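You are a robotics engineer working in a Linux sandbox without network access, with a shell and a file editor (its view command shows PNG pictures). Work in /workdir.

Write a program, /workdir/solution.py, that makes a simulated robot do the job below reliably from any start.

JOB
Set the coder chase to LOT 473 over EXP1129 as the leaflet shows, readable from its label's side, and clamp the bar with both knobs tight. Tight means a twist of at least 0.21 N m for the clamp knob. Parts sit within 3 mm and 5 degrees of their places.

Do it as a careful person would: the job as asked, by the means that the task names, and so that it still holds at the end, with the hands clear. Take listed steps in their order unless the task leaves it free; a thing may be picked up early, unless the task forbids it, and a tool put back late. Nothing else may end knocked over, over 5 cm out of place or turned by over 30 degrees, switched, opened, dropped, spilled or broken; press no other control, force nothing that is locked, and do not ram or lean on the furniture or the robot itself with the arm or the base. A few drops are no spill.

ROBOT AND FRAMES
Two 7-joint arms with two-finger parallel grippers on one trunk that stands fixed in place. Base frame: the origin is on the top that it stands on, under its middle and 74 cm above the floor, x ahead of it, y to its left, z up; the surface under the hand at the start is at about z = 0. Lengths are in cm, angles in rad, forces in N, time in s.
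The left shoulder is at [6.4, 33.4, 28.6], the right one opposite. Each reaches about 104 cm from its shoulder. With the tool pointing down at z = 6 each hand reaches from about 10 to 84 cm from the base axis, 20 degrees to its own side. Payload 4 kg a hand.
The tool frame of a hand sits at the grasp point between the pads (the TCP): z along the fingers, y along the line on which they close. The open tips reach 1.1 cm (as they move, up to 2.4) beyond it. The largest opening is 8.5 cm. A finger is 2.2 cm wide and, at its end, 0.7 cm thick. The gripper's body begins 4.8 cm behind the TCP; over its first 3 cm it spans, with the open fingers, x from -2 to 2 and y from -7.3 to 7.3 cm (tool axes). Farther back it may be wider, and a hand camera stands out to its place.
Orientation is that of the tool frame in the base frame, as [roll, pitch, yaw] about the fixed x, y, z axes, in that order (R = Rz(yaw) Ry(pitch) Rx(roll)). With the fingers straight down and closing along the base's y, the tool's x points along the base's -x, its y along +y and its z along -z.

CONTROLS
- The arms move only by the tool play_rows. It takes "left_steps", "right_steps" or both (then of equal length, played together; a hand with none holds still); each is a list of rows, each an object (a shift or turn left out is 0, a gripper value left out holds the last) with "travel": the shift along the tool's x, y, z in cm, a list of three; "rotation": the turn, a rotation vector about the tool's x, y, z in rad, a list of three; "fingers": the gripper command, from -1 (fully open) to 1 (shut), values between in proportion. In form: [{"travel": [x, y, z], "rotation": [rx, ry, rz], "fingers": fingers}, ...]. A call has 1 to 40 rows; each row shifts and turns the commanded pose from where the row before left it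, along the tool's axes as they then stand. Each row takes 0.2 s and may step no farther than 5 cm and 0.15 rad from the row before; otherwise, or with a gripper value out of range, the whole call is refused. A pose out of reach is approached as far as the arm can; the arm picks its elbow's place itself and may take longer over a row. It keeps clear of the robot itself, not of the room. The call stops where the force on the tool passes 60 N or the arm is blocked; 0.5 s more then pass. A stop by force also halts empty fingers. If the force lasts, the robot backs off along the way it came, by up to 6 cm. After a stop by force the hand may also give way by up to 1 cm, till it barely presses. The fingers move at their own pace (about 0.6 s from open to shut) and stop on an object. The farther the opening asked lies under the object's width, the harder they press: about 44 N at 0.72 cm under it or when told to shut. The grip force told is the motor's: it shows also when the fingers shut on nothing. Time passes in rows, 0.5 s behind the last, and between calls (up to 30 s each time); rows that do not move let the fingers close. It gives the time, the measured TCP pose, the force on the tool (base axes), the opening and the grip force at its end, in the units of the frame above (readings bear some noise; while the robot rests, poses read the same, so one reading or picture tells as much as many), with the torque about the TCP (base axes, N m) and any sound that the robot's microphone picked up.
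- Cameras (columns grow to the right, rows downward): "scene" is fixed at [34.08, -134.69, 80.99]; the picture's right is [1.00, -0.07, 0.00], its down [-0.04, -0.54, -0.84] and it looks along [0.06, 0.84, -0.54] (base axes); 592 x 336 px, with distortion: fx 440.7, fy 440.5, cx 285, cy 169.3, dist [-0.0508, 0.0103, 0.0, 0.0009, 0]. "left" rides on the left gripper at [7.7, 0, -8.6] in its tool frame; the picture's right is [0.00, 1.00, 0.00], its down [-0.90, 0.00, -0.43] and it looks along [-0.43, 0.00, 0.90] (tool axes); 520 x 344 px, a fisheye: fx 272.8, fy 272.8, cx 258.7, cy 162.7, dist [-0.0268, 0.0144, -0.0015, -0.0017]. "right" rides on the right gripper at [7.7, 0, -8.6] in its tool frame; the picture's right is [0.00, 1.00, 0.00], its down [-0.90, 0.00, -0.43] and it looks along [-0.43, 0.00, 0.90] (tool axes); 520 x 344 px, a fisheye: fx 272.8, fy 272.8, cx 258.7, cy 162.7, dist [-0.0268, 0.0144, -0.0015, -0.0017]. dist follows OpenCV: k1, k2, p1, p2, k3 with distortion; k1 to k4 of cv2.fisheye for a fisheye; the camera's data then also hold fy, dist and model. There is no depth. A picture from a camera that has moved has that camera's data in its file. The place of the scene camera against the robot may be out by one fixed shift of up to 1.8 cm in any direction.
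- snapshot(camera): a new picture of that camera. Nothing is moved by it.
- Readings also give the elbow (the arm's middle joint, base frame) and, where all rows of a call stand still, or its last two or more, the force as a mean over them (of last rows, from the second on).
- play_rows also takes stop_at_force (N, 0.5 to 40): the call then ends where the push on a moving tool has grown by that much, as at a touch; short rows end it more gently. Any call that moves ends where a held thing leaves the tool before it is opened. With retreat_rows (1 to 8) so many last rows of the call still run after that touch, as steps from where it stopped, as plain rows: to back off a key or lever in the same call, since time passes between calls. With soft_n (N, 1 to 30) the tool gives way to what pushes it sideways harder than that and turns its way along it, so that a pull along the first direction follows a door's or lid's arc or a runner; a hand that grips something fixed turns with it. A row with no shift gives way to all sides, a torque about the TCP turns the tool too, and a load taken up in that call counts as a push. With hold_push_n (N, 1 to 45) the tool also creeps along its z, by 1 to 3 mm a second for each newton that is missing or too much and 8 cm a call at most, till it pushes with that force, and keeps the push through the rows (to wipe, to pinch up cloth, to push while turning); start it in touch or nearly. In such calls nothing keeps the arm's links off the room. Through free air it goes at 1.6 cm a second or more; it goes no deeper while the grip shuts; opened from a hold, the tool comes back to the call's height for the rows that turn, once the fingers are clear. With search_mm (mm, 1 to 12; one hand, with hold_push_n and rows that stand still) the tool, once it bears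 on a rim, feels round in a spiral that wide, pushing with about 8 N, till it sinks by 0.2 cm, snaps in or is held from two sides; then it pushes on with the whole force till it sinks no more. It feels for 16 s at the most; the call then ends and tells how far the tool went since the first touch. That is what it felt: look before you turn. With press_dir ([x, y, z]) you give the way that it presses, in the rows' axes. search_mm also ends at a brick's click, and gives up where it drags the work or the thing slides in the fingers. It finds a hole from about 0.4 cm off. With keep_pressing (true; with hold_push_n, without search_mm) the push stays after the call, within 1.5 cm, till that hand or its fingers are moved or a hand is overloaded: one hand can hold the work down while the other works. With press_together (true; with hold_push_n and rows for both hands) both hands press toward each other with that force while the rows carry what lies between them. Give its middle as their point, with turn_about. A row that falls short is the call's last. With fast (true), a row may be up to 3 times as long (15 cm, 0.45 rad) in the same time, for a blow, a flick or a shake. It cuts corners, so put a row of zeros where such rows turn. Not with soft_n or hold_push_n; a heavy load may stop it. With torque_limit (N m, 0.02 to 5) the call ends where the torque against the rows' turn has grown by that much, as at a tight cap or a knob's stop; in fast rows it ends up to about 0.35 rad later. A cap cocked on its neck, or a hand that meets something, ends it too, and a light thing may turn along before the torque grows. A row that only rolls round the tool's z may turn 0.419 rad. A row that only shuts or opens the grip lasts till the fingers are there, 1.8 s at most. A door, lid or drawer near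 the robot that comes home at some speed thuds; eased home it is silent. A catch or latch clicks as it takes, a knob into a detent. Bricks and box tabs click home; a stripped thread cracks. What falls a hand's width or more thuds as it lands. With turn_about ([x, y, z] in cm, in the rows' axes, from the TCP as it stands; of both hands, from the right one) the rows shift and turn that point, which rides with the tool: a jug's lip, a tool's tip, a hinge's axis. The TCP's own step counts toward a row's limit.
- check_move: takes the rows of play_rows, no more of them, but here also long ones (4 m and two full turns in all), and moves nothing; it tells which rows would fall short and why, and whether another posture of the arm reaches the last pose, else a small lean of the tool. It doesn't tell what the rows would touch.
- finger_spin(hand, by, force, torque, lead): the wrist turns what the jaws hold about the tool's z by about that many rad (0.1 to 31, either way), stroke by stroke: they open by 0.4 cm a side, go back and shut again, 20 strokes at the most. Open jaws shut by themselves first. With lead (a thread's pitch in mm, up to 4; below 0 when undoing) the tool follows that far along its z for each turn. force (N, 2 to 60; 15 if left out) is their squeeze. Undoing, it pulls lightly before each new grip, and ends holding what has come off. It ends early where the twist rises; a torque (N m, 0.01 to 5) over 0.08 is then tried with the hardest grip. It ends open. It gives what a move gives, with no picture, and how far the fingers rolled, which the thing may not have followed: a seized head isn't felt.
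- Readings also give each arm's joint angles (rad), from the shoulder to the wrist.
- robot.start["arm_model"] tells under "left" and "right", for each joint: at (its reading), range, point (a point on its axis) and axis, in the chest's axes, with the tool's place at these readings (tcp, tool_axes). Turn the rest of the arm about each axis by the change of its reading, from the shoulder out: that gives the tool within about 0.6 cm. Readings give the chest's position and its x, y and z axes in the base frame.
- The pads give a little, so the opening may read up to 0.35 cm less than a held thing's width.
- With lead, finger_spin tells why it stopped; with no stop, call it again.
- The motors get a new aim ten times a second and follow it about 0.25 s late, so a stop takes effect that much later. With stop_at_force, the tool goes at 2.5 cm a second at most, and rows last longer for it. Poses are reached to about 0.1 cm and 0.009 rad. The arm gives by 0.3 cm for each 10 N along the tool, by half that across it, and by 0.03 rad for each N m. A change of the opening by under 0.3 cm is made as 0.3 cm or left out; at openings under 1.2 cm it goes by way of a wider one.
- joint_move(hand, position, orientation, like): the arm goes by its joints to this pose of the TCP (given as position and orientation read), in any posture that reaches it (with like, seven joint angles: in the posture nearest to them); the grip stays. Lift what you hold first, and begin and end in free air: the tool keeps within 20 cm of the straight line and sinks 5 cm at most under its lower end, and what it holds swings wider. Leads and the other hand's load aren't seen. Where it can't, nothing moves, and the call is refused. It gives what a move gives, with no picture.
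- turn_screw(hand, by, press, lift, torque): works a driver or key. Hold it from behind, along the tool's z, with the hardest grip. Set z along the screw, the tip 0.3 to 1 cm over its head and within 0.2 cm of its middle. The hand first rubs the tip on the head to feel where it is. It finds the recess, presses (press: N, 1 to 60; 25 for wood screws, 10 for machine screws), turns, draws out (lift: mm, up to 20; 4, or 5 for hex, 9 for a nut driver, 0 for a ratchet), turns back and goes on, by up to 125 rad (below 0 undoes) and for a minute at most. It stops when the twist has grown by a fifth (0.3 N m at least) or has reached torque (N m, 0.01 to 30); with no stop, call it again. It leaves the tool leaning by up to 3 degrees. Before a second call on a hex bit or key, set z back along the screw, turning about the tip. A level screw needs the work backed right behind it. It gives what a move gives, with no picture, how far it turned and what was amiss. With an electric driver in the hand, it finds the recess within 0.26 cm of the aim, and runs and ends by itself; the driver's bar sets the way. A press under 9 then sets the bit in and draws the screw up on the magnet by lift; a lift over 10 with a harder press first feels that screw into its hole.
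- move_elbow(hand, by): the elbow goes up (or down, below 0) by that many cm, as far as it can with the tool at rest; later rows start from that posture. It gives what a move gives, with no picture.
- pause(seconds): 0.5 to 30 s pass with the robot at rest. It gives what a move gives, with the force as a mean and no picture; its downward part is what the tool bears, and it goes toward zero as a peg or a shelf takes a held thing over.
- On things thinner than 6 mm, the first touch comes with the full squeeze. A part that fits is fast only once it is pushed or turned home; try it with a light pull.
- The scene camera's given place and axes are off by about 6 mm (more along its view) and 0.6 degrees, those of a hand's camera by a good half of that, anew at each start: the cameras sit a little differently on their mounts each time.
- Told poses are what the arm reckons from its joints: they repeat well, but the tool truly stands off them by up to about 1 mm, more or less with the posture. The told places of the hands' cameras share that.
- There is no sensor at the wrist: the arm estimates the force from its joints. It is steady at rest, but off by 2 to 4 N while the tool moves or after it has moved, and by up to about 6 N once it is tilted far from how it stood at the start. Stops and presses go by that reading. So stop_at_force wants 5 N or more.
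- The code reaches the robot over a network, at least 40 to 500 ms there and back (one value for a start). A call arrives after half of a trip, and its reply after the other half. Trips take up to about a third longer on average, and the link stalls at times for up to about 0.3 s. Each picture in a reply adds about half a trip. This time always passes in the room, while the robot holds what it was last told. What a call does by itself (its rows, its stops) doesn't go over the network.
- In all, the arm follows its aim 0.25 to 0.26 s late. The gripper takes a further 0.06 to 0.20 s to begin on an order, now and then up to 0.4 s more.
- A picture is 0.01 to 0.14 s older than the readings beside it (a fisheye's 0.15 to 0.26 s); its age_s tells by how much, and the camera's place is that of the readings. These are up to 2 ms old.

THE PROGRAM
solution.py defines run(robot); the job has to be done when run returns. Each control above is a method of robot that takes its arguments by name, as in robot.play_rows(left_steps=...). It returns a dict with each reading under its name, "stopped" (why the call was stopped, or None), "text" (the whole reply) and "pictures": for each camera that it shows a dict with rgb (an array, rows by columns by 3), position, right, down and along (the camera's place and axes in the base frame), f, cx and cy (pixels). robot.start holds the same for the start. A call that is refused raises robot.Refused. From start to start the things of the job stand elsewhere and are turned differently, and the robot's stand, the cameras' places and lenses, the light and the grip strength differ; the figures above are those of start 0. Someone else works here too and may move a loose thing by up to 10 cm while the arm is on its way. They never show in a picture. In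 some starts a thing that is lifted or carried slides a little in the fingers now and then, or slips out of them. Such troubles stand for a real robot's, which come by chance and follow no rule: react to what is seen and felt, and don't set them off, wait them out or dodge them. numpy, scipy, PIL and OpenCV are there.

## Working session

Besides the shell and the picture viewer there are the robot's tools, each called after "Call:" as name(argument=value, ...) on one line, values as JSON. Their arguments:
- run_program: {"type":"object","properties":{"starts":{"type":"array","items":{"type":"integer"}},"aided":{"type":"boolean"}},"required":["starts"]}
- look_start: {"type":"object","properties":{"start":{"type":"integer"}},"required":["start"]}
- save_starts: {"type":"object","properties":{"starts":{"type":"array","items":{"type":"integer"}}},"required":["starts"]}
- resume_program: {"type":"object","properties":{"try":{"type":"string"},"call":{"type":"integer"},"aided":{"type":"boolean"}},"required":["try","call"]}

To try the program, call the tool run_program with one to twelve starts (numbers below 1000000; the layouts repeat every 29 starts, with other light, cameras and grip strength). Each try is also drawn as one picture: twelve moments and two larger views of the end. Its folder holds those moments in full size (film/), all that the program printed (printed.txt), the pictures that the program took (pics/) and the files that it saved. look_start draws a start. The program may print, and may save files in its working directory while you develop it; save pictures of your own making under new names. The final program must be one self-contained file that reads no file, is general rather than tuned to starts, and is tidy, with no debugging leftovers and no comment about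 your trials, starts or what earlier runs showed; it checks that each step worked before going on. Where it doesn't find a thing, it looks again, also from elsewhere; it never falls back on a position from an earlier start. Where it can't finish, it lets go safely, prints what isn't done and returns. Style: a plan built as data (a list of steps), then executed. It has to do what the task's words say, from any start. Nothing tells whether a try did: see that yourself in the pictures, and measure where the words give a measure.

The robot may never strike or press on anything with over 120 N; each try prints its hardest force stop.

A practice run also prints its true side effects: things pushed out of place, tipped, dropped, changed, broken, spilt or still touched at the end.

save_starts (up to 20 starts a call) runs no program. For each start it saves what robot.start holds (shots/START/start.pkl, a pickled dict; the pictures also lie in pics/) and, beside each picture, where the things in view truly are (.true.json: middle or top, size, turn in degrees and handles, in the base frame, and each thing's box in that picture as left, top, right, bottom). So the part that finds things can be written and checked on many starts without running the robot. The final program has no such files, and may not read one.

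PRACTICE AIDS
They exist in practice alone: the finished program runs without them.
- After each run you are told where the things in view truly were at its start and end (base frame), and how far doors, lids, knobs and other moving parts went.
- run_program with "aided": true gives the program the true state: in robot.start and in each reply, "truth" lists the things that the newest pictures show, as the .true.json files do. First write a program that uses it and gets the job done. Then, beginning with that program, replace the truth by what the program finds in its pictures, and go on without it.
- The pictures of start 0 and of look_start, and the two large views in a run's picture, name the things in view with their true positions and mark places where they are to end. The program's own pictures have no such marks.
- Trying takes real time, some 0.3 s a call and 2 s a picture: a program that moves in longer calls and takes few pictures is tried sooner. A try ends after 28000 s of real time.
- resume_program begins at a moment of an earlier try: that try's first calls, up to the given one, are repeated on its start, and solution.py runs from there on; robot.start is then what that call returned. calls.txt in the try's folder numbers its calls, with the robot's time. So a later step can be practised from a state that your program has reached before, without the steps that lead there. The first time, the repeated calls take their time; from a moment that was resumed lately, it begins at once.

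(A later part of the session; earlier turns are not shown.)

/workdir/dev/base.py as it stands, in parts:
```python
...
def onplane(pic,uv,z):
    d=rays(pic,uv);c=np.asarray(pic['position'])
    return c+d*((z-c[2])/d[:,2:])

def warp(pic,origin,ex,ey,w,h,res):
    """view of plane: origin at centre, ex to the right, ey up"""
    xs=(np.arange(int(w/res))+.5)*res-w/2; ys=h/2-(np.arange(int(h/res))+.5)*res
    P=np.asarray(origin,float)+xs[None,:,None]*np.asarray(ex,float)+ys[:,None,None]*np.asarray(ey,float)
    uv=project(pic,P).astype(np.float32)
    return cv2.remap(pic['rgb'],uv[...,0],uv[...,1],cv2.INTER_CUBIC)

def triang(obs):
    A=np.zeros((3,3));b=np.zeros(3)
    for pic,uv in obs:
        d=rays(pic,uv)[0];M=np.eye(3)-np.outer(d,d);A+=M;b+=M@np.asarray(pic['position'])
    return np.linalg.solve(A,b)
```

Call:
run_program(starts=[2])

```text
start 2: the program ran to its end; ended at 53 s after 26 calls; force stops 0; side effects: none; picture: runs/006_start2/film.png
truly, at the start (base frame, cm): coder chase middle [38.7, -26.4, 3.4], turned -54.0 degrees; letter l type block middle [66.8, -39.7, 1.9], turned 143.0 degrees; letter o type block middle [57.2, -21.6, 1.9], turned -26.0 degrees; letter t type block middle [40.9, -48.6, 1.9], turned -77.0 degrees; four type block middle [24.8, -33.5, 1.9], turned 18.0 degrees; seven type block middle [35.2, -39.3, 1.9], turned 176.0 degrees; three type block middle [5.7, -19.2, 1.9], turned 28.0 degrees; letter e type block middle [63.3, -36.4, 1.9], turned -44.0 degrees; letter x type block middle [20.4, -38.6, 1.9], turned -51.0 degrees; letter p type block middle [64.6, -28.1, 1.9], turned -110.0 degrees; one type block middle [48.3, -11.7, 1.9], turned -50.0 degrees; one type block middle [49.8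, -55.5, 1.9], turned 151.0 degrees; two type block middle [26.2, 0.1, 1.9], turned -161.0 degrees; nine type block middle [37.6, -58.9, 1.9], turned -66.0 degrees; clamp bar middle [46.9, -19.0, 0.5], turned -46.0 degrees; clamp knob middle [38.2, -4.9, 1.0], turned -69.0 degrees
truly, at the end (base frame, cm): coder chase middle [38.7, -26.4, 3.4], turned -54.0 degrees; letter l type block middle [66.8, -39.7, 1.9], turned 143.0 degrees; letter o type block middle [57.2, -21.6, 1.9], turned -26.0 degrees; letter t type block middle [40.9, -48.6, 1.9], turned -77.0 degrees; four type block middle [24.8, -33.5, 1.9], turned 18.0 degrees; seven type block middle [35.2, -39.3, 1.9], turned 176.0 degrees; three type block middle [5.7, -19.2, 1.9], turned 28.0 degrees; letter e type block middle [63.3, -36.4, 1.9], turned -44.0 degrees; letter x type block middle [20.4, -38.6, 1.9], turned -51.0 degrees; letter p type block middle [64.6, -28.1, 1.9], turned -110.0 degrees; one type block middle [48.3, -11.7, 1.9], turned -50.0 degrees; one type block middle [49.8, -55.5, 1.9], turned 151.0 degrees; two type block middle [26.2, 0.1, 1.9], turned -161.0 degrees; nine type block middle [37.6, -58.9, 1.9], turned -66.0 degrees; clamp bar middle [46.9, -19.0, 0.5], turned -46.0 degrees; clamp knob middle [38.2, -4.9, 1.0], turned -69.0 degrees
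1, 1.93, 2.079, -0.864, 1.536, -1.751]
["right joints allow a turn about the tool's z of: [1.571, -5.76]"]
go right [ 38 -35  20] 9 err [ 0.07 -0.02 -0.01] [ 0.004  0.002 -0.005] None 19.5 1.1 [0.834, 1.197, 2.129, 2.077, -0.953, 1.831, -2.751]
["right joints allow a turn about the tool's z of: [0.349, -6.283]"]
go right [ 38 -35  20] 9 err [-0.06  0.05 -0.07] [-0.004 -0.004 -0.005] None 22.0 1.1 [0.958, 0.942, 1.925, 2.089, -0.867, 1.527, -1.731]
go right [ 38 -35  20] 9 err [ 0.02 -0.05  0.08] [-0.002 -0.     0.002] None 24.5 1.5 [1.031, 0.663, 1.7, 2.08, -0.698, 1.251, -0.787]
go right [ 38 -35  20] 9 err [-0.02  0.03 -0.02] [-0.     0.002  0.001] None 27.1 1.2 [0.995, 0.382, 1.388, 2.086, -0.443, 1.028, 0.094]
go right [25 -5 20] 8 err [-0.09  0.03  0.03] [0.002 0.    0.   ] None 29.5 1.2 [1.993, 0.468, 1.414, 2.035, -0.531, 1.087, -0.335]
go right [ 60 -50  20] 13 err [ 0.19  0.   -0.05] [ 0.006 -0.004  0.   ] None 32.8 1.4 [0.14, 0.834, 0.958, 1.215, -0.661, 1.41, 0.75]
go right [25 -5 20] 13 err [-0.19  0.02 -0.38] [-0.007  0.005  0.002] None 36.2 1.7 [1.995, 0.478, 1.407, 2.042, -0.532, 1.08, -0.339]
go right [ 60 -50  20] 13 err [0.21 0.08 0.04] [-0.    -0.003 -0.   ] None 39.7 1.5 [0.15, 0.838, 0.977, 1.215, -0.672, 1.415, 0.756]
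jm 44.0 2.1 [44.95, -34.99, 21.95] [-0.344, 0.318, -0.374, 1.805, 0.131, 1.047, 0.443] None
jm 46.2 1.0 [44.96, -35.02, 22.04] [0.045, 0.288, 0.131, 1.815, -0.045, 1.044, 0.625] None
go right [25 -5 20] 9 err [ 0.06 -0.05 -0.1 ] [-0.004  0.002 -0.003] None 49.4 1.5 [0.845, 0.216, -0.152, 2.002, 0.045, 0.929, -1.016]
go right [ 60 -50  20] 13 err [-0.02 -0.01 -0.14] [ 0.004 -0.002 -0.003] None 52.7 1.4 [-0.213, 0.693, 0.185, 1.211, -0.127, 1.25, 0.4]
time: 52.7
left_position: [27.94, 21.97, 35.95]
left_orientation: [-3.141, 0.0, -3.142]
left_contact_force: [0.0, -1.2, 0.2]
left_moment: [0.26, 0.01, 0.02]
left_gripper_width: 8.53
left_gripper_force: 0.0
left_joint angles: [0.709, -0.169, 0.199, 1.838, 0.033, 1.47, 2.627]
left_elbow: [0.99, 38.02, 70.09]
right_position: [59.98, -50.01, 19.86]
right_orientation: [-3.138, 0.002, 0.003]
right_contact_force: [-0.3, 1.7, 0.9]
right_moment: [-0.3, -0.04, 0.07]
right_gripper_width: 8.53
right_gripper_force: 0.1
right_joint angles: [-0.213, 0.693, 0.185, 1.211, -0.127, 1.25, 0.4]
right_elbow: [32.3, -39.18, 60.89]
right joints allow a turn about the tool's z of: [4.014, -3.316]
chest position: [0.0, 0.0, 28.59]
chest axes: [[1.0, -0.0001, 0.0], [0.0001, 1.0, 0.0], [0.0, 0.0, 1.0]]
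```

```bash
cd /workdir; head -24 runs/006_start2/printed.txt | cut -c1-900
```

```text
CHK right [35, -30, 15] 0.1 {'stopped': None, 'every row is in reach': ''} | every row is in reach
CHK right [20, -35, 5] 0.3 {'stopped': None, 'right hand would fall short': 'row 1, 2 (row 1: joint 4 at its end (1 is at the shoulder); short by 2.2 cm and 0.0 rad; no clear posture reaches the last pose from here; it does with the tool turned by [-0.367, 0.367, 0.0] rad about the base axes)'} | right hand would fall short: row 1, 2 (row 1: joint 4 at its end (1 is at the shoulder); short by 2.2 cm and 0.0 rad; no clear posture reaches the last pose from here; it does with the tool turned by [-0.367, 0.367, 0.0] rad about the base axes)
CHK right [5, 0, 5] 0.4 {'stopped': None, 'right hand would fall short': "row 2, 3 (row 2: the arm would meet the robot's body; short by 13.4 cm and 0.0 rad; no clear posture reaches the last pose from here; it does with the tool turned by [0.0, 0.524, 0.0] rad about the base axes)"} | right hand would fall short: row 2, 3 (row 2: the arm would meet the robot's body; short by 13.4 cm and 0.0 rad; no clear posture reaches the last pose from here; it does with the tool turned by [0.0, 0.524, 0.0] rad about the base axes)
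CHK right [80, -50, 15] 0.4 {'stopped': None, 'right hand would fall short': 'row 1 (row 1: joint 4 at its end (1 is at the shoulder); short by 5.2 cm and 0.0 rad; no clear posture reaches the last pose from here; it does with the tool turned by [0.0, -0.524, 0.0] rad about the base axes)'} | right hand would fall short: row 1 (row 1: joint 4 at its end (1 is at the shoulder); short by 5.2 cm and 0.0 rad; no clear posture reaches the last pose from here; it does with the tool turned by [0.0, -0.524, 0.0] rad about the base axes)
CHK right [35, -30, 15] 0.6 {'stopped': None, 'right hand would fall short': 'row 1, 2, 3 (row 1: the arm would meet the other arm; short by 8.2 cm and 0.559 rad; another posture of the arm reaches the last pose)'} | right hand would fall short: row 1, 2, 3 (row 1: the arm would meet the other arm; short by 8.2 cm and 0.559 rad; another posture of the arm reaches the last pose)
CHK right [35, -30, 15] 0.2 {'stopped': None, 'every row is in reach': ''} | every row is in reach
CHK right [37, -7, 30] 0.3 {'stopped': None, 'right hand would fall short': 'row 1 (row 1: the arm would meet the other arm; short by 9.8 cm and 0.0 rad; no clear posture reaches the last pose from here; it does with the tool turned by [-0.524, 0.0, 0.0] rad about the base axes)'} | right hand would fall short: row 1 (row 1: the arm would meet the other arm; short by 9.8 cm and 0.0 rad; no clear posture reaches the last pose from here; it does with the tool turned by [-0.524, 0.0, 0.0] rad about the base axes)
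go left [28 22 36] 7 err [-0.14  0.06 -0.03] [ 0.006 -0.002  0.001] None 3.3 0.9 [0.705, -0.175, 0.202, 1.843, 0.031, 1.466, 2.632]
go right [ 38 -35  20] 4 err [-0.07  0.04 -0.02] [0.002 0.    0.001] None 4.9 0.8 [0.511, 0.185, 0.672, 2.073, -0.14, 0.929, -2.906]
["right joints allow a turn about the tool's z of: [0.175, -6.283]"]
go right [ 38 -35  20] 9 err [ 0.07 -0.02 -0.01] [-0.002 -0.004 -0.005] None 7.5 1.3 [0.922, 1.035, 1.997, 2.082, -0.904, 1.628, -3.06]
["right joints allow a turn about the tool's z of: [0.175, -6.283]"]
go right [ 38 -35  20] 9 err [-0.05 -0.15 -0.03] [ 0.002  0.001 -0.934] None 8.8 0.9 [0.719, 1.358, 2.286, 2.079, -0.976, 2.049, -3.065]
['right hand out of reach, approached as far as the arm can: row 3 (row 3: joint 6, 7 at its end (1 is at the shoulder); short by 0.1 cm and 0.122 rad)', "right joints allow a turn about the tool's z of: [0.0, -6.283]"]
go right [ 38 -35  20] 16 err [-0.13 -0.19 -0.02] [ 5.000e-03  1.000e-03 -2.156e+00] None 9.7 0.4 [0.719, 1.356, 2.286, 2.08, -0.974, 2.047, -3.06]
['right hand out of reach, approached as far as the arm can: row 1 (row 1: joint 6, 7 at its end (1 is at the shoulder); short by 0.1 cm and 0.122 rad)', "right joints allow a turn about the tool's z of: [0.0, -6.283]"]
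go right [ 38 -35  20] 21 err [-0.04  0.03 -0.05] [ 0.008 -0.    -0.   ] None 14.6 2.3 [1.04, 0.661, 1.705, 2.093, -0.703, 1.239, -0.78]
["right joints allow a turn about the tool's z of: [2.793, -4.538]"]
go right [ 38 -35  20] 9 err [ 0.03 -0.03  0.11] [0.004 0.003 0.009] None 17.0 1.3 [0.958, 0.951, 1.93, 2.079, -0.864, 1.536, -1.751]
["right joints allow a turn about the tool's z of: [1.571, -5.76]"]
go right [ 38 -35  20] 9 err [ 0.07 -0.02 -0.01] [ 0.004  0.002 -0.005] None 19.5 1.1 [0.834, 1.197, 2.129, 2.077, -0.953, 1.831, -2.751]
["right joints allow a turn about the tool's z of: [0.349, -6.283]"]
go right [ 38 -35  20] 9 err [-0.06  0.05 -0.07] [-0.004 -0.004 -0.005] None 22.0 1.1 [0.958, 0.942, 1.925, 2.089, -0.867, 1.527, -1.731]
go right [ 38 -35  20] 9 err [ 0.02 -0.05  0.08] [-0.002 -0.     0.002] None 24.5 1.5 [1.031, 0.663, 1.7, 2.08, -0.698, 1.251, -0.787]
```

```bash
cd /workdir; cat > tmp/m.py <<'EOF'
import sys; sys.path.insert(0,'dev')
from base import *
np.set_printoptions(precision=2,suppress=True,linewidth=150)
K=pickle.load(open('runs/004_start2/ex1.pkl','rb'))
sc=pickle.load(open('shots/2/start.pkl','rb'))['pictures']['scene']
def px(x,y,col=0,row=0): return [(x-884*col+.5)/1.7-.5,(y-585*row+.5)/1.7-.5]
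BL=triang([(K['leaf0'],px(231,222)),(K['leaf5'],px(88,1005,0,1)),(K['chase0'],px(248,42)),(K['chase3'],px(138,697,0,1))])
BR=triang([(K['leaf0'],px(590,443)),(K['leaf5'],px(793,1010,0,1)),(K['chase0'],px(685,139)),(K['chase3'],px(573,686,0,1))])
TR=triang([(K['leaf0'],px(777,176)),(sc,[762/1.5,(677-504)/1.5])])
print(BL,BR,TR,np.linalg.norm(BR-BL),np.linalg.norm(TR-BR))
o=(BL+BR)/2;u=(BR-BL);u[2]=0;u/=np.linalg.norm(u);v=np.array([-u[1],u[0],0]);o[2]=0
B=lambda P:np.array([(P-o)@u,(P-o)@v,P[2]])
print(o,u,'TR',B(TR),'BR',B(BR))
for n,q in [('upstand foot',px(760,400)),('upstand foot',px(220,85)),('post',px(150,40)),('post',px(845,450))]:
    print(n,B(onplane(K['leaf0'],q,0)[0]))
print('front edge',B(onplane(sc,[262/1.5,(980-504)/1.5],0)[0]))
for q in [px(681,306),px(817,343),px(817,476),px(62,153),px(183,178),px(125,322)]:
    print('tray',B(onplane(K['chase0'],q,2.6)[0]))
print('tray corner',triang([(K['chase0'],px(681,306)),(K['chase3'],px(580,790,0,1))]),triang([(K['chase0'],px(817,343)),(K['chase3'],px(833,815,0,1))]))
a=math.radians(-54);ex=np.array([math.cos(a),math.sin(a),0]);ey=np.array([-math.sin(a),math.cos(a),0]);c=np.array([38.7,-26.4,0])
def grid(im,res,w,h,z0):
    im=im.copy()
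    for x in np.arange(-int(w/2),int(w/2)+.1,1):
        p=int((x+w/2)/res); cv2.line(im,(p,0),(p,20),(255,255,0),1)
    for y in np.arange(0,9,1):
        p=int((h/2+z0-y)/res); cv2.line(im,(0,p),(25,p),(255,255,0),1); cv2.line(im,(im.shape[1]-25,p),(im.shape[1],p),(255,255,0),1)
    return im
def side(pic,P,w=6,h=8,z0=3.5):
    d=P-pic['position'];d[2]=0;d/=np.linalg.norm(d);r=np.array([d[1],-d[0],0])
    return grid(warp(pic,[P[0],P[1],z0],r,[0,0,1],w,h,.02),.02,w,h,z0)
ims=[side(K['chase3'],c+10.3*ex),side(K['block0'],np.array([37.5,-58.9,0])),side(K['block1'],np.array([37.5,-58.9,0])),side(K['block1'],np.array([41.9,-55.4,0]))]
kn=triang([(K['block1'],px(381,1327,0,2)),(K['block2'],px(1129,1259,1,2))]);print('knob',kn)
ims.append(side(K['block1'],kn))
a=math.radians(-46);bx=np.array([math.cos(a),math.sin(a),0]);by=np.array([-math.sin(a),math.cos(a),0])
bar=warp(K['chase0'],[46.9,-19,1],bx,by,26,5,.02)
k=warp(K['block2'],[kn[0],kn[1],1.9],[1,0,0],[0,1,0],4,5,.02)
cv2.imwrite('tmp/a.png',np.vstack([np.hstack(ims),np.hstack([grid(bar,.02,26,5,0),k])])[...,::-1])
EOF
python3 tmp/m.py
```

```text
[36.09  5.52 -0.04] [ 66.52 -24.11   0.31] [ 76.62 -13.57  25.98] 42.47136496594991 29.52771944645411
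[51.31 -9.29  0.  ] [ 0.72 -0.7   0.  ] TR [21.11 14.6  25.98] BR [21.23 -0.    0.31]
upstand foot [46.47 19.26  0.  ]
upstand foot [-42.27  17.96   0.  ]
post [-64.93  20.35   0.  ]
post [72.15 21.67  0.  ]
front edge [ 25.13 -57.43   0.  ]
tray [ 18.18 -18.54   2.6 ]
tray [ 32.86 -18.35   2.6 ]
tray [ 32.68 -29.02   2.6 ]
tray [-30.43 -18.08   2.6 ]
tray [-16.5  -18.15   2.6 ]
tray [-15.65 -28.72   2.6 ]
tray corner [ 51.62 -35.28   2.36] [ 63.03 -46.21   2.43]
knob [ 37.6  -44.44   1.43]
```

View /workdir/tmp/a.png

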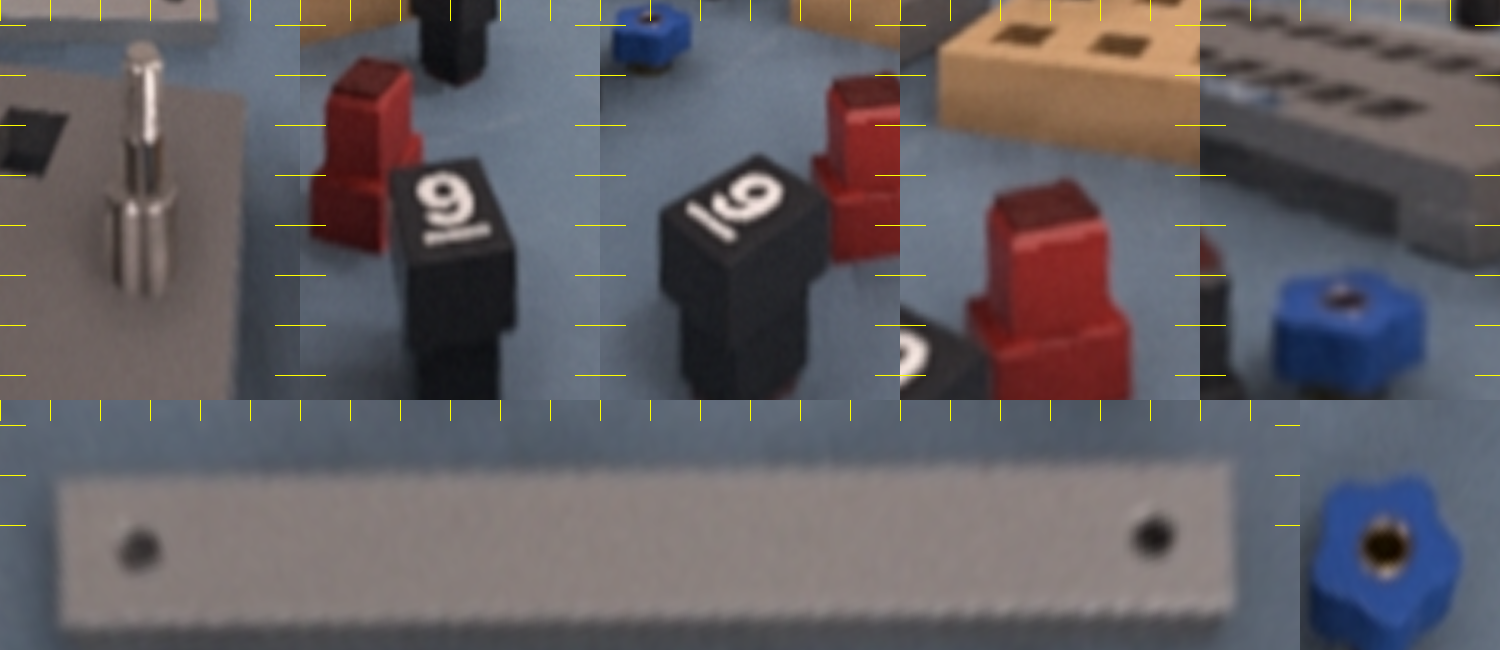

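```bash
cd /workdir
cat > dev/p0_head.py <<'EOF'
"""Set the coder chase to LOT 473 over EXP1129 and clamp the bar with both knobs.

Lengths are in cm, angles in rad, forces in N.  The job is the list PLAN at the end of this file.
"""
import heapq
import itertools
import math
from dataclasses import dataclass, field

import cv2
import numpy as np
from scipy.optimize import least_squares
from scipy.spatial.transform import Rotation

EOF
cat > dev/p1_geom.py <<'EOF'
# ---------------------------------------------------------------- geometry

UP = np.array([0.0, 0.0, 1.0])


class Trouble(Exception):
    """A step did not work out."""


def wrap(angle):
    return (angle + math.pi) % (2 * math.pi) - math.pi


def turn(rotvec):
    return Rotation.from_rotvec(rotvec).as_matrix()


def turn_vector(matrix):
    return Rotation.from_matrix(matrix).as_rotvec()


def frame(position=(0, 0, 0), rotvec=(0, 0, 0)):
    """A 4 x 4 pose."""
    pose = np.eye(4)
    pose[:3, :3], pose[:3, 3] = turn(np.array(rotvec, float)), position
    return pose


def flat(x, y, yaw, z=0.0):
    """The pose of something that stands level."""
    return frame((x, y, z), (0, 0, yaw))


def yaw_of(pose):
    return math.atan2(pose[1, 0], pose[0, 0])


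def inverse(pose):
    return np.linalg.inv(pose)


def apply(pose, points):
    return np.asarray(points, float) @ pose[:3, :3].T + pose[:3, 3]


def shifted(pose, shift):
    """The pose moved along the base axes."""
    return frame(shift) @ pose


def raised(pose, height):
    return shifted(pose, (0, 0, height))


def apart(a, b):
    """Distance and angle between two poses."""
    return np.linalg.norm(a[:3, 3] - b[:3, 3]), np.linalg.norm(turn_vector(a[:3, :3].T @ b[:3, :3]))


def between(a, b, share):
    """The pose part of the straight way from a to b."""
    step = inverse(a) @ b
    return a @ frame(step[:3, 3] * share, turn_vector(step[:3, :3]) * share)


def pointing_down(x, y, z, yaw, lean=0.0):
    """A tool pose with the camera toward yaw, leaning about the line on which the fingers close."""
    return flat(x, y, yaw, z) @ frame(rotvec=(math.pi, 0, 0)) @ frame(rotvec=(0, lean, 0))


@dataclass
class Box:
    pose: np.ndarray
    half: np.ndarray

    def distance(self, points):
        beyond = np.abs((points - self.pose[:3, 3]) @ self.pose[:3, :3]) - self.half
        return np.linalg.norm(np.maximum(beyond, 0), axis=-1) + np.minimum(beyond.max(axis=-1), 0)

    def hides(self, eye, points):
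        """Whether the box lies between the eye and each point."""
        start = (eye - self.pose[:3, 3]) @ self.pose[:3, :3]
        way = (points - eye) @ self.pose[:3, :3]
        way = np.where(np.abs(way) < 1e-9, 1e-9, way)
        a, b = (-self.half - start) / way, (self.half - start) / way
        enter, leave = np.minimum(a, b).max(axis=-1), np.maximum(a, b).min(axis=-1)
        return (enter < leave) & (enter < 0.998) & (leave > 0)


def box(pose, low, high):
    """A box between two corners that are given in the axes of pose."""
    low, high = np.array(low, float), np.array(high, float)
    return Box(pose @ frame((low + high) / 2), (high - low) / 2)


@dataclass
class Rod:
    a: np.ndarray
    b: np.ndarray
    radius: float

    def distance(self, points):
        way = self.b - self.a
        share = np.clip((points - self.a) @ way / max(way @ way, 1e-9), 0, 1)
        return np.linalg.norm(points - self.a - share[..., None] * way, axis=-1) - self.radius

    def hides(self, eye, points):
        sight, way, gap = points - eye, self.b - self.a, eye - self.a
        ss, sw, sg = (sight * sight).sum(-1), sight @ way, sight @ gap
        share = np.clip((ss * (way @ gap) - sw * sg) / np.maximum(ss * (way @ way) - sw * sw, 1e-9), 0, 1)
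        along = np.clip((sw * share - sg) / ss, 0, 1)
        return self.distance(eye + along[..., None] * sight) < 0


def rod(a, b, radius):
    return Rod(np.array(a, float), np.array(b, float), radius)


EOF
cat > dev/p2_arm.py <<'EOF'
# ---------------------------------------------------------------- the robot's body

FULL_OPENING = 8.5
MAST = [rod((0, 0, 9), (-16, 0, 74), 2.3), rod((-16, 0, 74), (-16, 0, 92), 3.0),
        rod((0, 0, 0), (0, 0, 4), 4.6), box(np.eye(4), (-11.5, -3.2, 8.5), (8.2, 3.2, 13))]
PALM = np.array([(0, 0, -9.5, 4.1), (0, 0, -13, 4.1), (0, 0, -17, 4.1), (0, 0, -21, 4.1), (0, 0, -26, 4.6),
                 (7.7, 0, -10.2, 2.4), (4.8, 0, -12, 1.6), (-4.4, 0, -11.5, 2.3),
                 (5.6, -3, -17, 2.3), (5.6, 0, -17, 2.3), (5.6, 3, -17, 2.3)])


def tip_reach(opening):
    """How far the finger tips stand beyond the TCP: they swing forward as they close."""
    return math.sqrt(5.712 ** 2 - (min(opening, FULL_OPENING) / 2 - 0.49) ** 2) - 3.24


def hand_balls(opening):
    """Balls (x, y, z, radius) in the tool's axes that cover the hand."""
    tip, half, balls = tip_reach(opening), opening / 2, []
    for side in (-1, 1):
        balls += [(x, side * (half + 0.35), tip - back, 0.4) for x in (-0.75, 0, 0.75) for back in (0.4, 1.1)]
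        balls += [(x, side * (half + 0.6), tip - 2.3, 0.8) for x in (-0.45, 0.45)]
        balls += [(0, side * (half + 1.2), tip - 4.6, 1.7), (0, side * (0.55 * half + 3.0), -5.5, 2.0)]
    return np.vstack([balls, PALM])


def finger_boxes(tool, opening):
    """What the fingers and their links cover in the hand's own pictures."""
    tip, half, boxes = tip_reach(opening), opening / 2, [box(tool, (-2.2, -4.5, -9), (2.2, 4.5, -4.6))]
    for side in (-1, 1):
        for width, inner, outer, near, far in ((1.2, -0.05, 0.9, 0.1, -1.5), (1.2, -0.05, 1.5, -1.5, -3.9),
                                               (2.0, -0.2, 3.6, -3.4, -9)):
            low, high = sorted((side * (half + inner), side * (half + outer)))
            boxes.append(box(tool, (-width, low, tip + far), (width, high, tip + near)))
    return boxes


class Arm:
    """The links of one arm, for postures with the elbow straight above the line from shoulder to wrist."""

    def __init__(self, name, start):
        model = start["arm_model"][name]
        points, axes = np.array(model["point"]), np.array(model["axis"])
        tcp = np.array(model["tcp"])
        for j, angle in enumerate(model["at"]):
            back = turn(-axes[j] / np.linalg.norm(axes[j]) * angle)
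            points[j + 1:] = (points[j + 1:] - points[j]) @ back.T + points[j]
            axes[j + 1:] = axes[j + 1:] @ back.T
            tcp = back @ (tcp - points[j]) + points[j]
        self.name = name
        self.signs = np.sign(axes.sum(axis=1))
        self.limits = np.array(model["range"])
        self.shoulder = np.array([*points[0, :2], points[1, 2]]) + start["chest position"]
        self.upper, self.fore = points[3, 2] - points[1, 2], points[5, 2] - points[3, 2]
        self.hand = tcp[2] - points[5, 2]

    def posture(self, tools):
        """Joint angles, elbows, wrists and the room left to the joints' ends, for an array of tool poses."""
        wrists = tools[:, :3, 3] - self.hand * tools[:, :3, 2]
        way = wrists - self.shoulder
        length, out = np.linalg.norm(way, axis=1), np.hypot(way[:, 0], way[:, 1])
        bend = (length ** 2 - self.upper ** 2 - self.fore ** 2) / (2 * self.upper * self.fore)
        q = np.zeros((len(tools), 7))
        q[:, 0], q[:, 3] = np.arctan2(way[:, 1], way[:, 0]), np.arccos(np.clip(bend, -1, 1))
        q[:, 1] = np.arctan2(out, way[:, 2]) - np.arctan2(self.fore * np.sin(q[:, 3]),
                                                          self.upper + self.fore * np.cos(q[:, 3]))
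        forearm = Rotation.from_euler("ZY", np.c_[q[:, 0], q[:, 1] + q[:, 3]]).as_matrix()
        rest = forearm.transpose(0, 2, 1) @ tools[:, :3, :3] * (-1, -1, 1)
        side = np.where(rest[:, 0, 2] < 0, -1, 1)
        q[:, 4] = np.arctan2(side * rest[:, 1, 2], side * rest[:, 0, 2])
        q[:, 5] = side * np.arccos(np.clip(rest[:, 2, 2], -1, 1))
        q[:, 6] = np.arctan2(side * rest[:, 2, 1], -side * rest[:, 2, 0])
        elbows = self.shoulder + self.upper * np.c_[np.sin(q[:, 1]) * np.cos(q[:, 0]),
                                                    np.sin(q[:, 1]) * np.sin(q[:, 0]), np.cos(q[:, 1])]
        q *= self.signs
        room = np.minimum(q - self.limits[:, 0], self.limits[:, 1] - q) - (0.2, 0.1, 0, 0.015, 0.1, 0.08, 0.1)
        room[:, 3] = np.minimum(room[:, 3], q[:, 3] - 0.25)
        return q, elbows, wrists, room.min(axis=1)

    def link_balls(self, elbows, wrists):
        """Centres and radii of the balls that cover the upper arm and the forearm."""
        shares = np.linspace(0, 1, 7)[None, :, None]
        upper = self.shoulder + (elbows[:, None] - self.shoulder) * shares[:, 2:]
        fore = elbows[:, None] + (wrists - elbows)[:, None] * shares[:, 1:]
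        return np.concatenate([upper, fore], axis=1), np.array([6, 6, 6, 6.5, 7, 6, 5.5, 5, 5, 5, 5.5])

    def column(self):
        return rod((*self.shoulder[:2], 0), self.shoulder - 12 * UP, 4.8)

    def solids(self, tool, elbow):
        """The arm as it stands in the way of the other one, or of a camera."""
        wrist = tool[:3, 3] - self.hand * tool[:3, 2]
        return [self.column(), rod(self.shoulder - 10 * UP, self.shoulder, 6.0), rod(self.shoulder, elbow, 6.0),
                rod(elbow, wrist, 5.5), rod(wrist, apply(tool, (0, 0, -10)), 5.0)]

    def polar(self, tool):
        """A tool pose as the wrist's bearing, distance and height, the hand's spin and its tilt."""
        way = tool[:3, 3] - self.hand * tool[:3, 2] - self.shoulder
        bearing = math.atan2(way[1], way[0])
        axes = turn(-bearing * UP) @ tool[:3, :3]
        pivot = np.cross(-UP, axes[:, 2])
        tilt = pivot * math.acos(np.clip(-axes[2, 2], -1, 1)) / max(np.linalg.norm(pivot), 1e-9)
        return np.array([bearing, math.hypot(*way[:2]), way[2], yaw_of(turn(-tilt) @ axes), *tilt[:2]])

    def from_polar(self, values):
        """The tool poses for an array of polar values."""
        bearing, out, height, spin = values[:, :4].T
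        zero = np.zeros(len(values))
        axes = (Rotation.from_rotvec(np.c_[zero, zero, bearing]) * Rotation.from_rotvec(np.c_[values[:, 4:], zero])
                * Rotation.from_rotvec(np.c_[zero, zero, spin])).as_matrix() * (1, -1, -1)
        tools = np.tile(np.eye(4), (len(values), 1, 1))
        tools[:, :3, :3] = axes
        tools[:, :3, 3] = (self.shoulder + np.c_[out * np.cos(bearing), out * np.sin(bearing), height]
                           + self.hand * axes[:, :, 2])
        return tools

    def sweep(self, a, b):
        """Tool poses, close together, on the way round the shoulder between two polar values."""
        steps = np.abs(b - a) * (max(a[1], b[1]) + 8, 1, 1, 12, 30, 30)
        count = int(np.linalg.norm(steps) / 2.0) + 2
        return self.from_polar(np.linspace(a, b, count))


EOF
cat > dev/ex3.py <<'EOF'
import pickle,time
def run(robot):
    S={'r':robot.start}; keep={'start':robot.start,'pics':[]}
    arms={h:Arm(h,robot.start) for h in ('left','right')}
    def tool(h):
        r=S['r'];T=np.eye(4);T[:3,3]=r[h+'_position'];T[:3,:3]=Rotation.from_euler('xyz',r[h+'_orientation']).as_matrix();return T
    def follow(h,tools):
        rows=[];cur=tool(h);i=0
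        while i<len(tools)-1:
            j=i+1
            while j+1<len(tools):
                d,a=apart(cur,tools[j+1])
                if d>4.5 or a>.145: break
                j+=1
            d,a=apart(cur,tools[j]);n=max(1,math.ceil(a/.145))
            for k in range(n):
                nx=between(cur,tools[j],1/(n-k));st=inverse(cur)@nx
                rows.append({'travel':st[:3,3].tolist(),'rotation':turn_vector(st[:3,:3]).tolist()});cur=nx
            i=j
        for i in range(0,len(rows),40): S['r']=robot.play_rows(**{h+'_steps':rows[i:i+40]})
    def go(h,pol):
        A=arms[h];T=A.sweep(A.polar(tool(h)),np.array(pol));follow(h,T)
        q=A.posture(T[-1:])[0][0]
        log.append((h,np.round(apart(tool(h),T[-1]),3),np.round(q-S['r'][h+'_joint angles'],2),S['r']['stopped']))
    def snap(c):
        r=robot.snapshot(camera=c);keep['pics'].append((c,r['pictures'][c],{k:v for k,v in S['r'].items() if k not in('pictures','text','arm_model')},{k:v for k,v in r.items() if k not in('pictures','text')}))
    log=[]
    for h in arms:
        p=arms[h].polar(tool(h));p[1]=33;p[2]=36+30.95-28.6;p[3]=np.clip(p[3],-2.7,2.7);go(h,p)
    snap('scene')
    for h in arms:
        p=arms[h].polar(tool(h));s=np.sign(p[3])
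        for k in range(3):
            if k: p[3]-=s*1.9;go(h,p)
            snap(h)
    keep['log']=log
    pickle.dump(keep,open('ex3.pkl','wb'))
EOF
cat dev/p0_head.py dev/p1_geom.py dev/p2_arm.py dev/ex3.py > solution.py
python3 - <<'EOF'
import sys,pickle; sys.path.insert(0,'/workdir')
from solution import *
np.set_printoptions(precision=3,suppress=True,linewidth=150)
st=pickle.load(open('/workdir/shots/0/start.pkl','rb'))
for h in ('left','right'):
    A=Arm(h,st);T=np.eye(4);T[:3,3]=st[h+'_position'];T[:3,:3]=Rotation.from_euler('xyz',st[h+'_orientation']).as_matrix()
    print(A.posture(T[None]),st[h+'_joint angles'],st[h+'_elbow'],A.polar(T),np.abs(A.from_polar(A.polar(T)[None])[0]-T).max())
    T=pointing_down(30,-10,5,1.0,0.4);print(np.abs(A.from_polar(A.polar(T)[None])[0]-T).max())
print([round(tip_reach(w),2) for w in (8.5,6,4,3,2,0)])
EOF
```

```text
(array([[0.712, 0.856, 0.   , 0.604, 0.003, 1.684, 2.428]]), array([[30.032, 12.249, 56.177]]), array([[53.68 , -8.171, 59.66 ]]), array([0.278])) [0.714, 0.855, 0.014, 0.606, -0.009, 1.684, 2.435] [30.29, 12.6, 56.22] [-0.712 63.01  31.08  -2.428  0.003  0.002] 2.779998453661392e-12
7.105427357601002e-15
(array([[-0.696,  0.35 , -0.   ,  1.382, -0.001,  1.41 , -2.447]]), array([[ 17.074, -42.241,  68.108]]), array([[ 40.89 , -62.119,  63.06 ]]), array([0.507])) [-0.438, 0.356, 0.384, 1.393, -0.134, 1.421, -2.321] [19.29, -39.91, 67.89] [-0.696 45.459 34.48  -2.448  0.001  0.001] 8.313350008393172e-13
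3.552713678800501e-15
[1.06, 1.89, 2.27, 2.38, 2.45, 2.45]
```

Call:
run_program(starts=[1,14,16,17])

```text
start 1: the program ran to its end; ended at 28 s after 13 calls; force stops 0; side effects: none; picture: runs/007_start1/film.png
truly, at the start (base frame, cm): coder chase middle [21.5, 1.0, 3.4], turned -90.0 degrees; letter l type block middle [36.4, -12.1, 1.9], turned -36.0 degrees; letter o type block middle [7.7, 6.2, 1.9], turned -155.0 degrees; letter t type block middle [19.5, -37.6, 1.9], turned -172.0 degrees; four type block middle [31.8, 23.7, 1.9], turned 1.0 degrees; seven type block middle [9.5, -15.7, 1.9], turned -140.0 degrees; three type block middle [40.4, 26.8, 1.9], turned -175.0 degrees; letter e type block middle [10.5, -25.1, 1.9], turned 154.0 degrees; letter x type block middle [0.5, 17.4, 1.9], turned -37.0 degrees; letter p type block middle [35.0, -32.9, 1.9], turned 152.0 degrees; one type block middle [32.7, 37.0, 1.9], turned -81.0 degrees; one type block middle [29.2, -35.5, 1.9], turned 51.0 degrees; two type block middle [8.3, 22.2, 1.9], turned -65.0 degrees; nine type block middle [1.3, -24.5, 1.9], turned 96.0 degrees; clamp bar middle [34.6, 6.9, 0.5], turned -83.0 degrees; clamp knob middle [11.5, -6.6, 1.0], turned -76.0 degrees
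truly, at the end (base frame, cm): coder chase middle [21.5, 1.0, 3.4], turned -90.0 degrees; letter l type block middle [36.4, -12.1, 1.9], turned -36.0 degrees; letter o type block middle [7.7, 6.2, 1.9], turned -155.0 degrees; letter t type block middle [19.5, -37.6, 1.9], turned -172.0 degrees; four type block middle [31.8, 23.7, 1.9], turned 1.0 degrees; seven type block middle [9.5, -15.7, 1.9], turned -140.0 degrees; three type block middle [40.4, 26.8, 1.9], turned -175.0 degrees; letter e type block middle [10.5, -25.1, 1.9], turned 154.0 degrees; letter x type block middle [0.5, 17.4, 1.9], turned -37.0 degrees; letter p type block middle [35.0, -32.9, 1.9], turned 152.0 degrees; one type block middle [32.7, 37.0, 1.9], turned -81.0 degrees; one type block middle [29.2, -35.5, 1.9], turned 51.0 degrees; two type block middle [8.3, 22.2, 1.9], turned -65.0 degrees; nine type block middle [1.3, -24.5, 1.9], turned 96.0 degrees; clamp bar middle [34.6, 6.9, 0.5], turned -83.0 degrees; clamp knob middle [11.5, -6.6, 1.0], turned -76.0 degrees

start 14: the program ran to its end; ended at 26 s after 13 calls; force stops 0; side effects: none; picture: runs/007_start14/film.png
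truly, at the start (base frame, cm): coder chase middle [28.5, -32.7, 3.4], turned -105.0 degrees; letter l type block middle [40.7, -45.1, 1.9], turned 126.0 degrees; letter o type block middle [27.7, -5.2, 1.9], turned 59.0 degrees; letter t type block middle [67.0, -55.7, 1.9], turned -79.0 degrees; four type block middle [1.8, -16.7, 1.9], turned -91.0 degrees; seven type block middle [49.5, -15.5, 1.9], turned -30.0 degrees; three type block middle [33.4, -1.6, 1.9], turned 89.0 degrees; letter e type block middle [65.0, -27.6, 1.9], turned 88.0 degrees; letter x type block middle [10.3, -17.0, 1.9], turned 5.0 degrees; letter p type block middle [52.5, -60.7, 1.9], turned -84.0 degrees; one type block middle [31.7, 3.8, 1.9], turned 148.0 degrees; one type block middle [54.9, -30.9, 1.9], turned -93.0 degrees; two type block middle [25.2, 9.5, 1.9], turned 126.0 degrees; nine type block middle [32.3, -52.7, 1.9], turned -74.0 degrees; clamp bar middle [43.0, -19.1, 0.5], turned 135.0 degrees; clamp knob middle [40.3, -6.3, 1.0], turned 173.0 degrees
truly, at the end (base frame, cm): coder chase middle [28.5, -32.7, 3.4], turned -105.0 degrees; letter l type block middle [40.7, -45.1, 1.9], turned 126.0 degrees; letter o type block middle [27.7, -5.2, 1.9], turned 59.0 degrees; letter t type block middle [67.0, -55.7, 1.9], turned -79.0 degrees; four type block middle [1.8, -16.7, 1.9], turned -91.0 degrees; seven type block middle [49.5, -15.5, 1.9], turned -30.0 degrees; three type block middle [33.4, -1.6, 1.9], turned 89.0 degrees; letter e type block middle [65.0, -27.6, 1.9], turned 88.0 degrees; letter x type block middle [10.3, -17.0, 1.9], turned 5.0 degrees; letter p type block middle [52.5, -60.7, 1.9], turned -84.0 degrees; one type block middle [31.7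, 3.8, 1.9], turned 148.0 degrees; one type block middle [54.9, -30.9, 1.9], turned -93.0 degrees; two type block middle [25.2, 9.5, 1.9], turned 126.0 degrees; nine type block middle [32.3, -52.7, 1.9], turned -74.0 degrees; clamp bar middle [43.0, -19.1, 0.5], turned 135.0 degrees; clamp knob middle [40.3, -6.3, 1.0], turned 173.0 degrees

start 16: the program ran to its end; ended at 25 s after 13 calls; force stops 0; side effects: none; picture: runs/007_start16/film.png
truly, at the start (base frame, cm): coder chase middle [30.0, 27.9, 3.4], turned -135.0 degrees; letter l type block middle [22.6, 37.7, 1.9], turned 136.0 degrees; letter o type block middle [24.7, 50.3, 1.9], turned 61.0 degrees; letter t type block middle [1.2, 12.6, 1.9], turned -162.0 degrees; four type block middle [59.9, 33.1, 1.9], turned -61.0 degrees; seven type block middle [11.3, -8.2, 1.9], turned 119.0 degrees; three type block middle [55.9, 59.4, 1.9], turned -8.0 degrees; letter e type block middle [33.1, 7.5, 1.9], turned 165.0 degrees; letter x type block middle [30.2, 43.8, 1.9], turned -69.0 degrees; letter p type block middle [31.7, -2.7, 1.9], turned -80.0 degrees; one type block middle [43.5, 62.1, 1.9], turned 128.0 degrees; one type block middle [33.2, 18.1, 1.9], turned -103.0 degrees; two type block middle [46.2, 30.8, 1.9], turned 43.0 degrees; nine type block middle [5.6, 24.6, 1.9], turned -148.0 degrees; clamp bar middle [47.5, 23.7, 0.5], turned -141.0 degrees; clamp knob middle [63.4, 39.8, 1.0], turned 136.0 degrees
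truly, at the end (base frame, cm): coder chase middle [30.0, 27.9, 3.4], turned -135.0 degrees; letter l type block middle [22.6, 37.7, 1.9], turned 136.0 degrees; letter o type block middle [24.7, 50.3, 1.9], turned 61.0 degrees; letter t type block middle [1.2, 12.6, 1.9], turned -162.0 degrees; four type block middle [59.9, 33.1, 1.9], turned -61.0 degrees; seven type block middle [11.3, -8.2, 1.9], turned 119.0 degrees; three type block middle [55.9, 59.4, 1.9], turned -8.0 degrees; letter e type block middle [33.1, 7.5, 1.9], turned 165.0 degrees; letter x type block middle [30.2, 43.8, 1.9], turned -69.0 degrees; letter p type block middle [31.7, -2.7, 1.9], turned -80.0 degrees; one type block middle [43.5, 62.1, 1.9], turned 128.0 degrees; one type block middle [33.2, 18.1, 1.9], turned -103.0 degrees; two type block middle [46.2, 30.8, 1.9], turned 43.0 degrees; nine type block middle [5.6, 24.6, 1.9], turned -148.0 degrees; clamp bar middle [47.5, 23.7, 0.5], turned -141.0 degrees; clamp knob middle [63.4, 39.8, 1.0], turned 136.0 degrees

start 17: the program ran to its end; ended at 29 s after 13 calls; force stops 0; side effects: none; picture: runs/007_start17/film.png
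truly, at the start (base frame, cm): coder chase middle [36.2, -28.5, 3.4], turned -56.0 degrees; letter l type block middle [36.3, -58.5, 1.9], turned -34.0 degrees; letter o type block middle [8.4, -1.1, 1.9], turned -147.0 degrees; letter t type block middle [35.6, -52.2, 1.9], turned -113.0 degrees; four type block middle [45.6, -13.2, 1.9], turned 142.0 degrees; seven type block middle [46.9, -53.5, 1.9], turned 114.0 degrees; three type block middle [20.2, 1.4, 1.9], turned -37.0 degrees; letter e type block middle [65.1, -41.0, 1.9], turned -7.0 degrees; letter x type block middle [35.1, -3.8, 1.9], turned 41.0 degrees; letter p type block middle [61.7, -35.0, 1.9], turned -71.0 degrees; one type block middle [20.9, -36.4, 1.9], turned -21.0 degrees; one type block middle [54.5, -21.9, 1.9], turned 53.0 degrees; two type block middle [15.5, -27.4, 1.9], turned -178.0 degrees; nine type block middle [58.0, -38.3, 1.9], turned -47.0 degrees; clamp bar middle [43.6, -20.3, 0.5], turned -47.0 degrees; clamp knob middle [27.7, -1.7, 1.0], turned -82.0 degrees
truly, at the end (base frame, cm): coder chase middle [36.2, -28.5, 3.4], turned -56.0 degrees; letter l type block middle [36.3, -58.5, 1.9], turned -34.0 degrees; letter o type block middle [8.4, -1.1, 1.9], turned -147.0 degrees; letter t type block middle [35.6, -52.2, 1.9], turned -113.0 degrees; four type block middle [45.6, -13.2, 1.9], turned 142.0 degrees; seven type block middle [46.9, -53.5, 1.9], turned 114.0 degrees; three type block middle [20.2, 1.4, 1.9], turned -37.0 degrees; letter e type block middle [65.1, -41.0, 1.9], turned -7.0 degrees; letter x type block middle [35.1, -3.8, 1.9], turned 41.0 degrees; letter p type block middle [61.7, -35.0, 1.9], turned -71.0 degrees; one type block middle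 [20.9, -36.4, 1.9], turned -21.0 degrees; one type block middle [54.5, -21.9, 1.9], turned 53.0 degrees; two type block middle [15.5, -27.4, 1.9], turned -178.0 degrees; nine type block middle [58.0, -38.3, 1.9], turned -47.0 degrees; clamp bar middle [43.6, -20.3, 0.5], turned -47.0 degrees; clamp knob middle [27.7, -1.7, 1.0], turned -82.0 degrees
```

```bash
cd /workdir; cat > tmp/m.py <<'EOF'
import sys; sys.path.insert(0,'dev')
from base import *
rows=[]
for s in (1,14,16,17):
    K=pickle.load(open(f'runs/007_start{s}/ex3.pkl','rb'))
    if s in(1,17):
        for l in K['log']: print(l)
    rows.append(np.hstack([cv2.resize(p[1]['rgb'],(300,198),interpolation=cv2.INTER_AREA) for p in K['pics'][1:]]))
print({k:v for k,v in K['pics'][1][3].items()})
cv2.imwrite('tmp/a.png',np.vstack(rows)[...,::-1])
EOF
python3 tmp/m.py
```

```text
('left', array([0.082, 0.003]), array([ 0.51, -0.02,  0.53,  0.01, -0.03,  0.  ,  0.03]), None)
('right', array([0.067, 0.002]), array([ 1.15, -0.22,  1.44,  0.03, -0.27, -0.04,  0.31]), None)
('left', array([0.128, 0.004]), array([ 0.41, -0.02,  0.43,  0.01, -0.02, -0.01,  0.02]), None)
('left', array([0.104, 0.003]), array([ 0.33, -0.01,  0.34,  0.01, -0.02, -0.  ,  0.02]), None)
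('right', array([0.057, 0.006]), array([ 0.88, -0.07,  0.97,  0.02, -0.09, -0.01,  0.1 ]), None)
('right', array([0.037, 0.007]), array([ 0.69, -0.03,  0.73,  0.01, -0.05,  0.01,  0.06]), None)
('left', array([0.061, 0.004]), array([ 0.77, -0.04,  0.84,  0.02, -0.07,  0.  ,  0.07]), None)
('right', array([0.039, 0.005]), array([-0.69,  0.02, -0.72, -0.02,  0.02,  0.  , -0.04]), None)
('left', array([0.097, 0.003]), array([ 0.62, -0.03,  0.67,  0.02, -0.05, -0.  ,  0.05]), None)
('left', array([0.078, 0.006]), array([ 0.51, -0.02,  0.53,  0.01, -0.03,  0.  ,  0.02]), None)
('right', array([0.046, 0.006]), array([-0.61,  0.01, -0.64, -0.02,  0.02,  0.  , -0.04]), None)
('right', array([0.051, 0.004]), array([-0.52,  0.01, -0.56, -0.01,  0.02, -0.  , -0.03]), None)
{'stopped': None, 'taken': ''}
```

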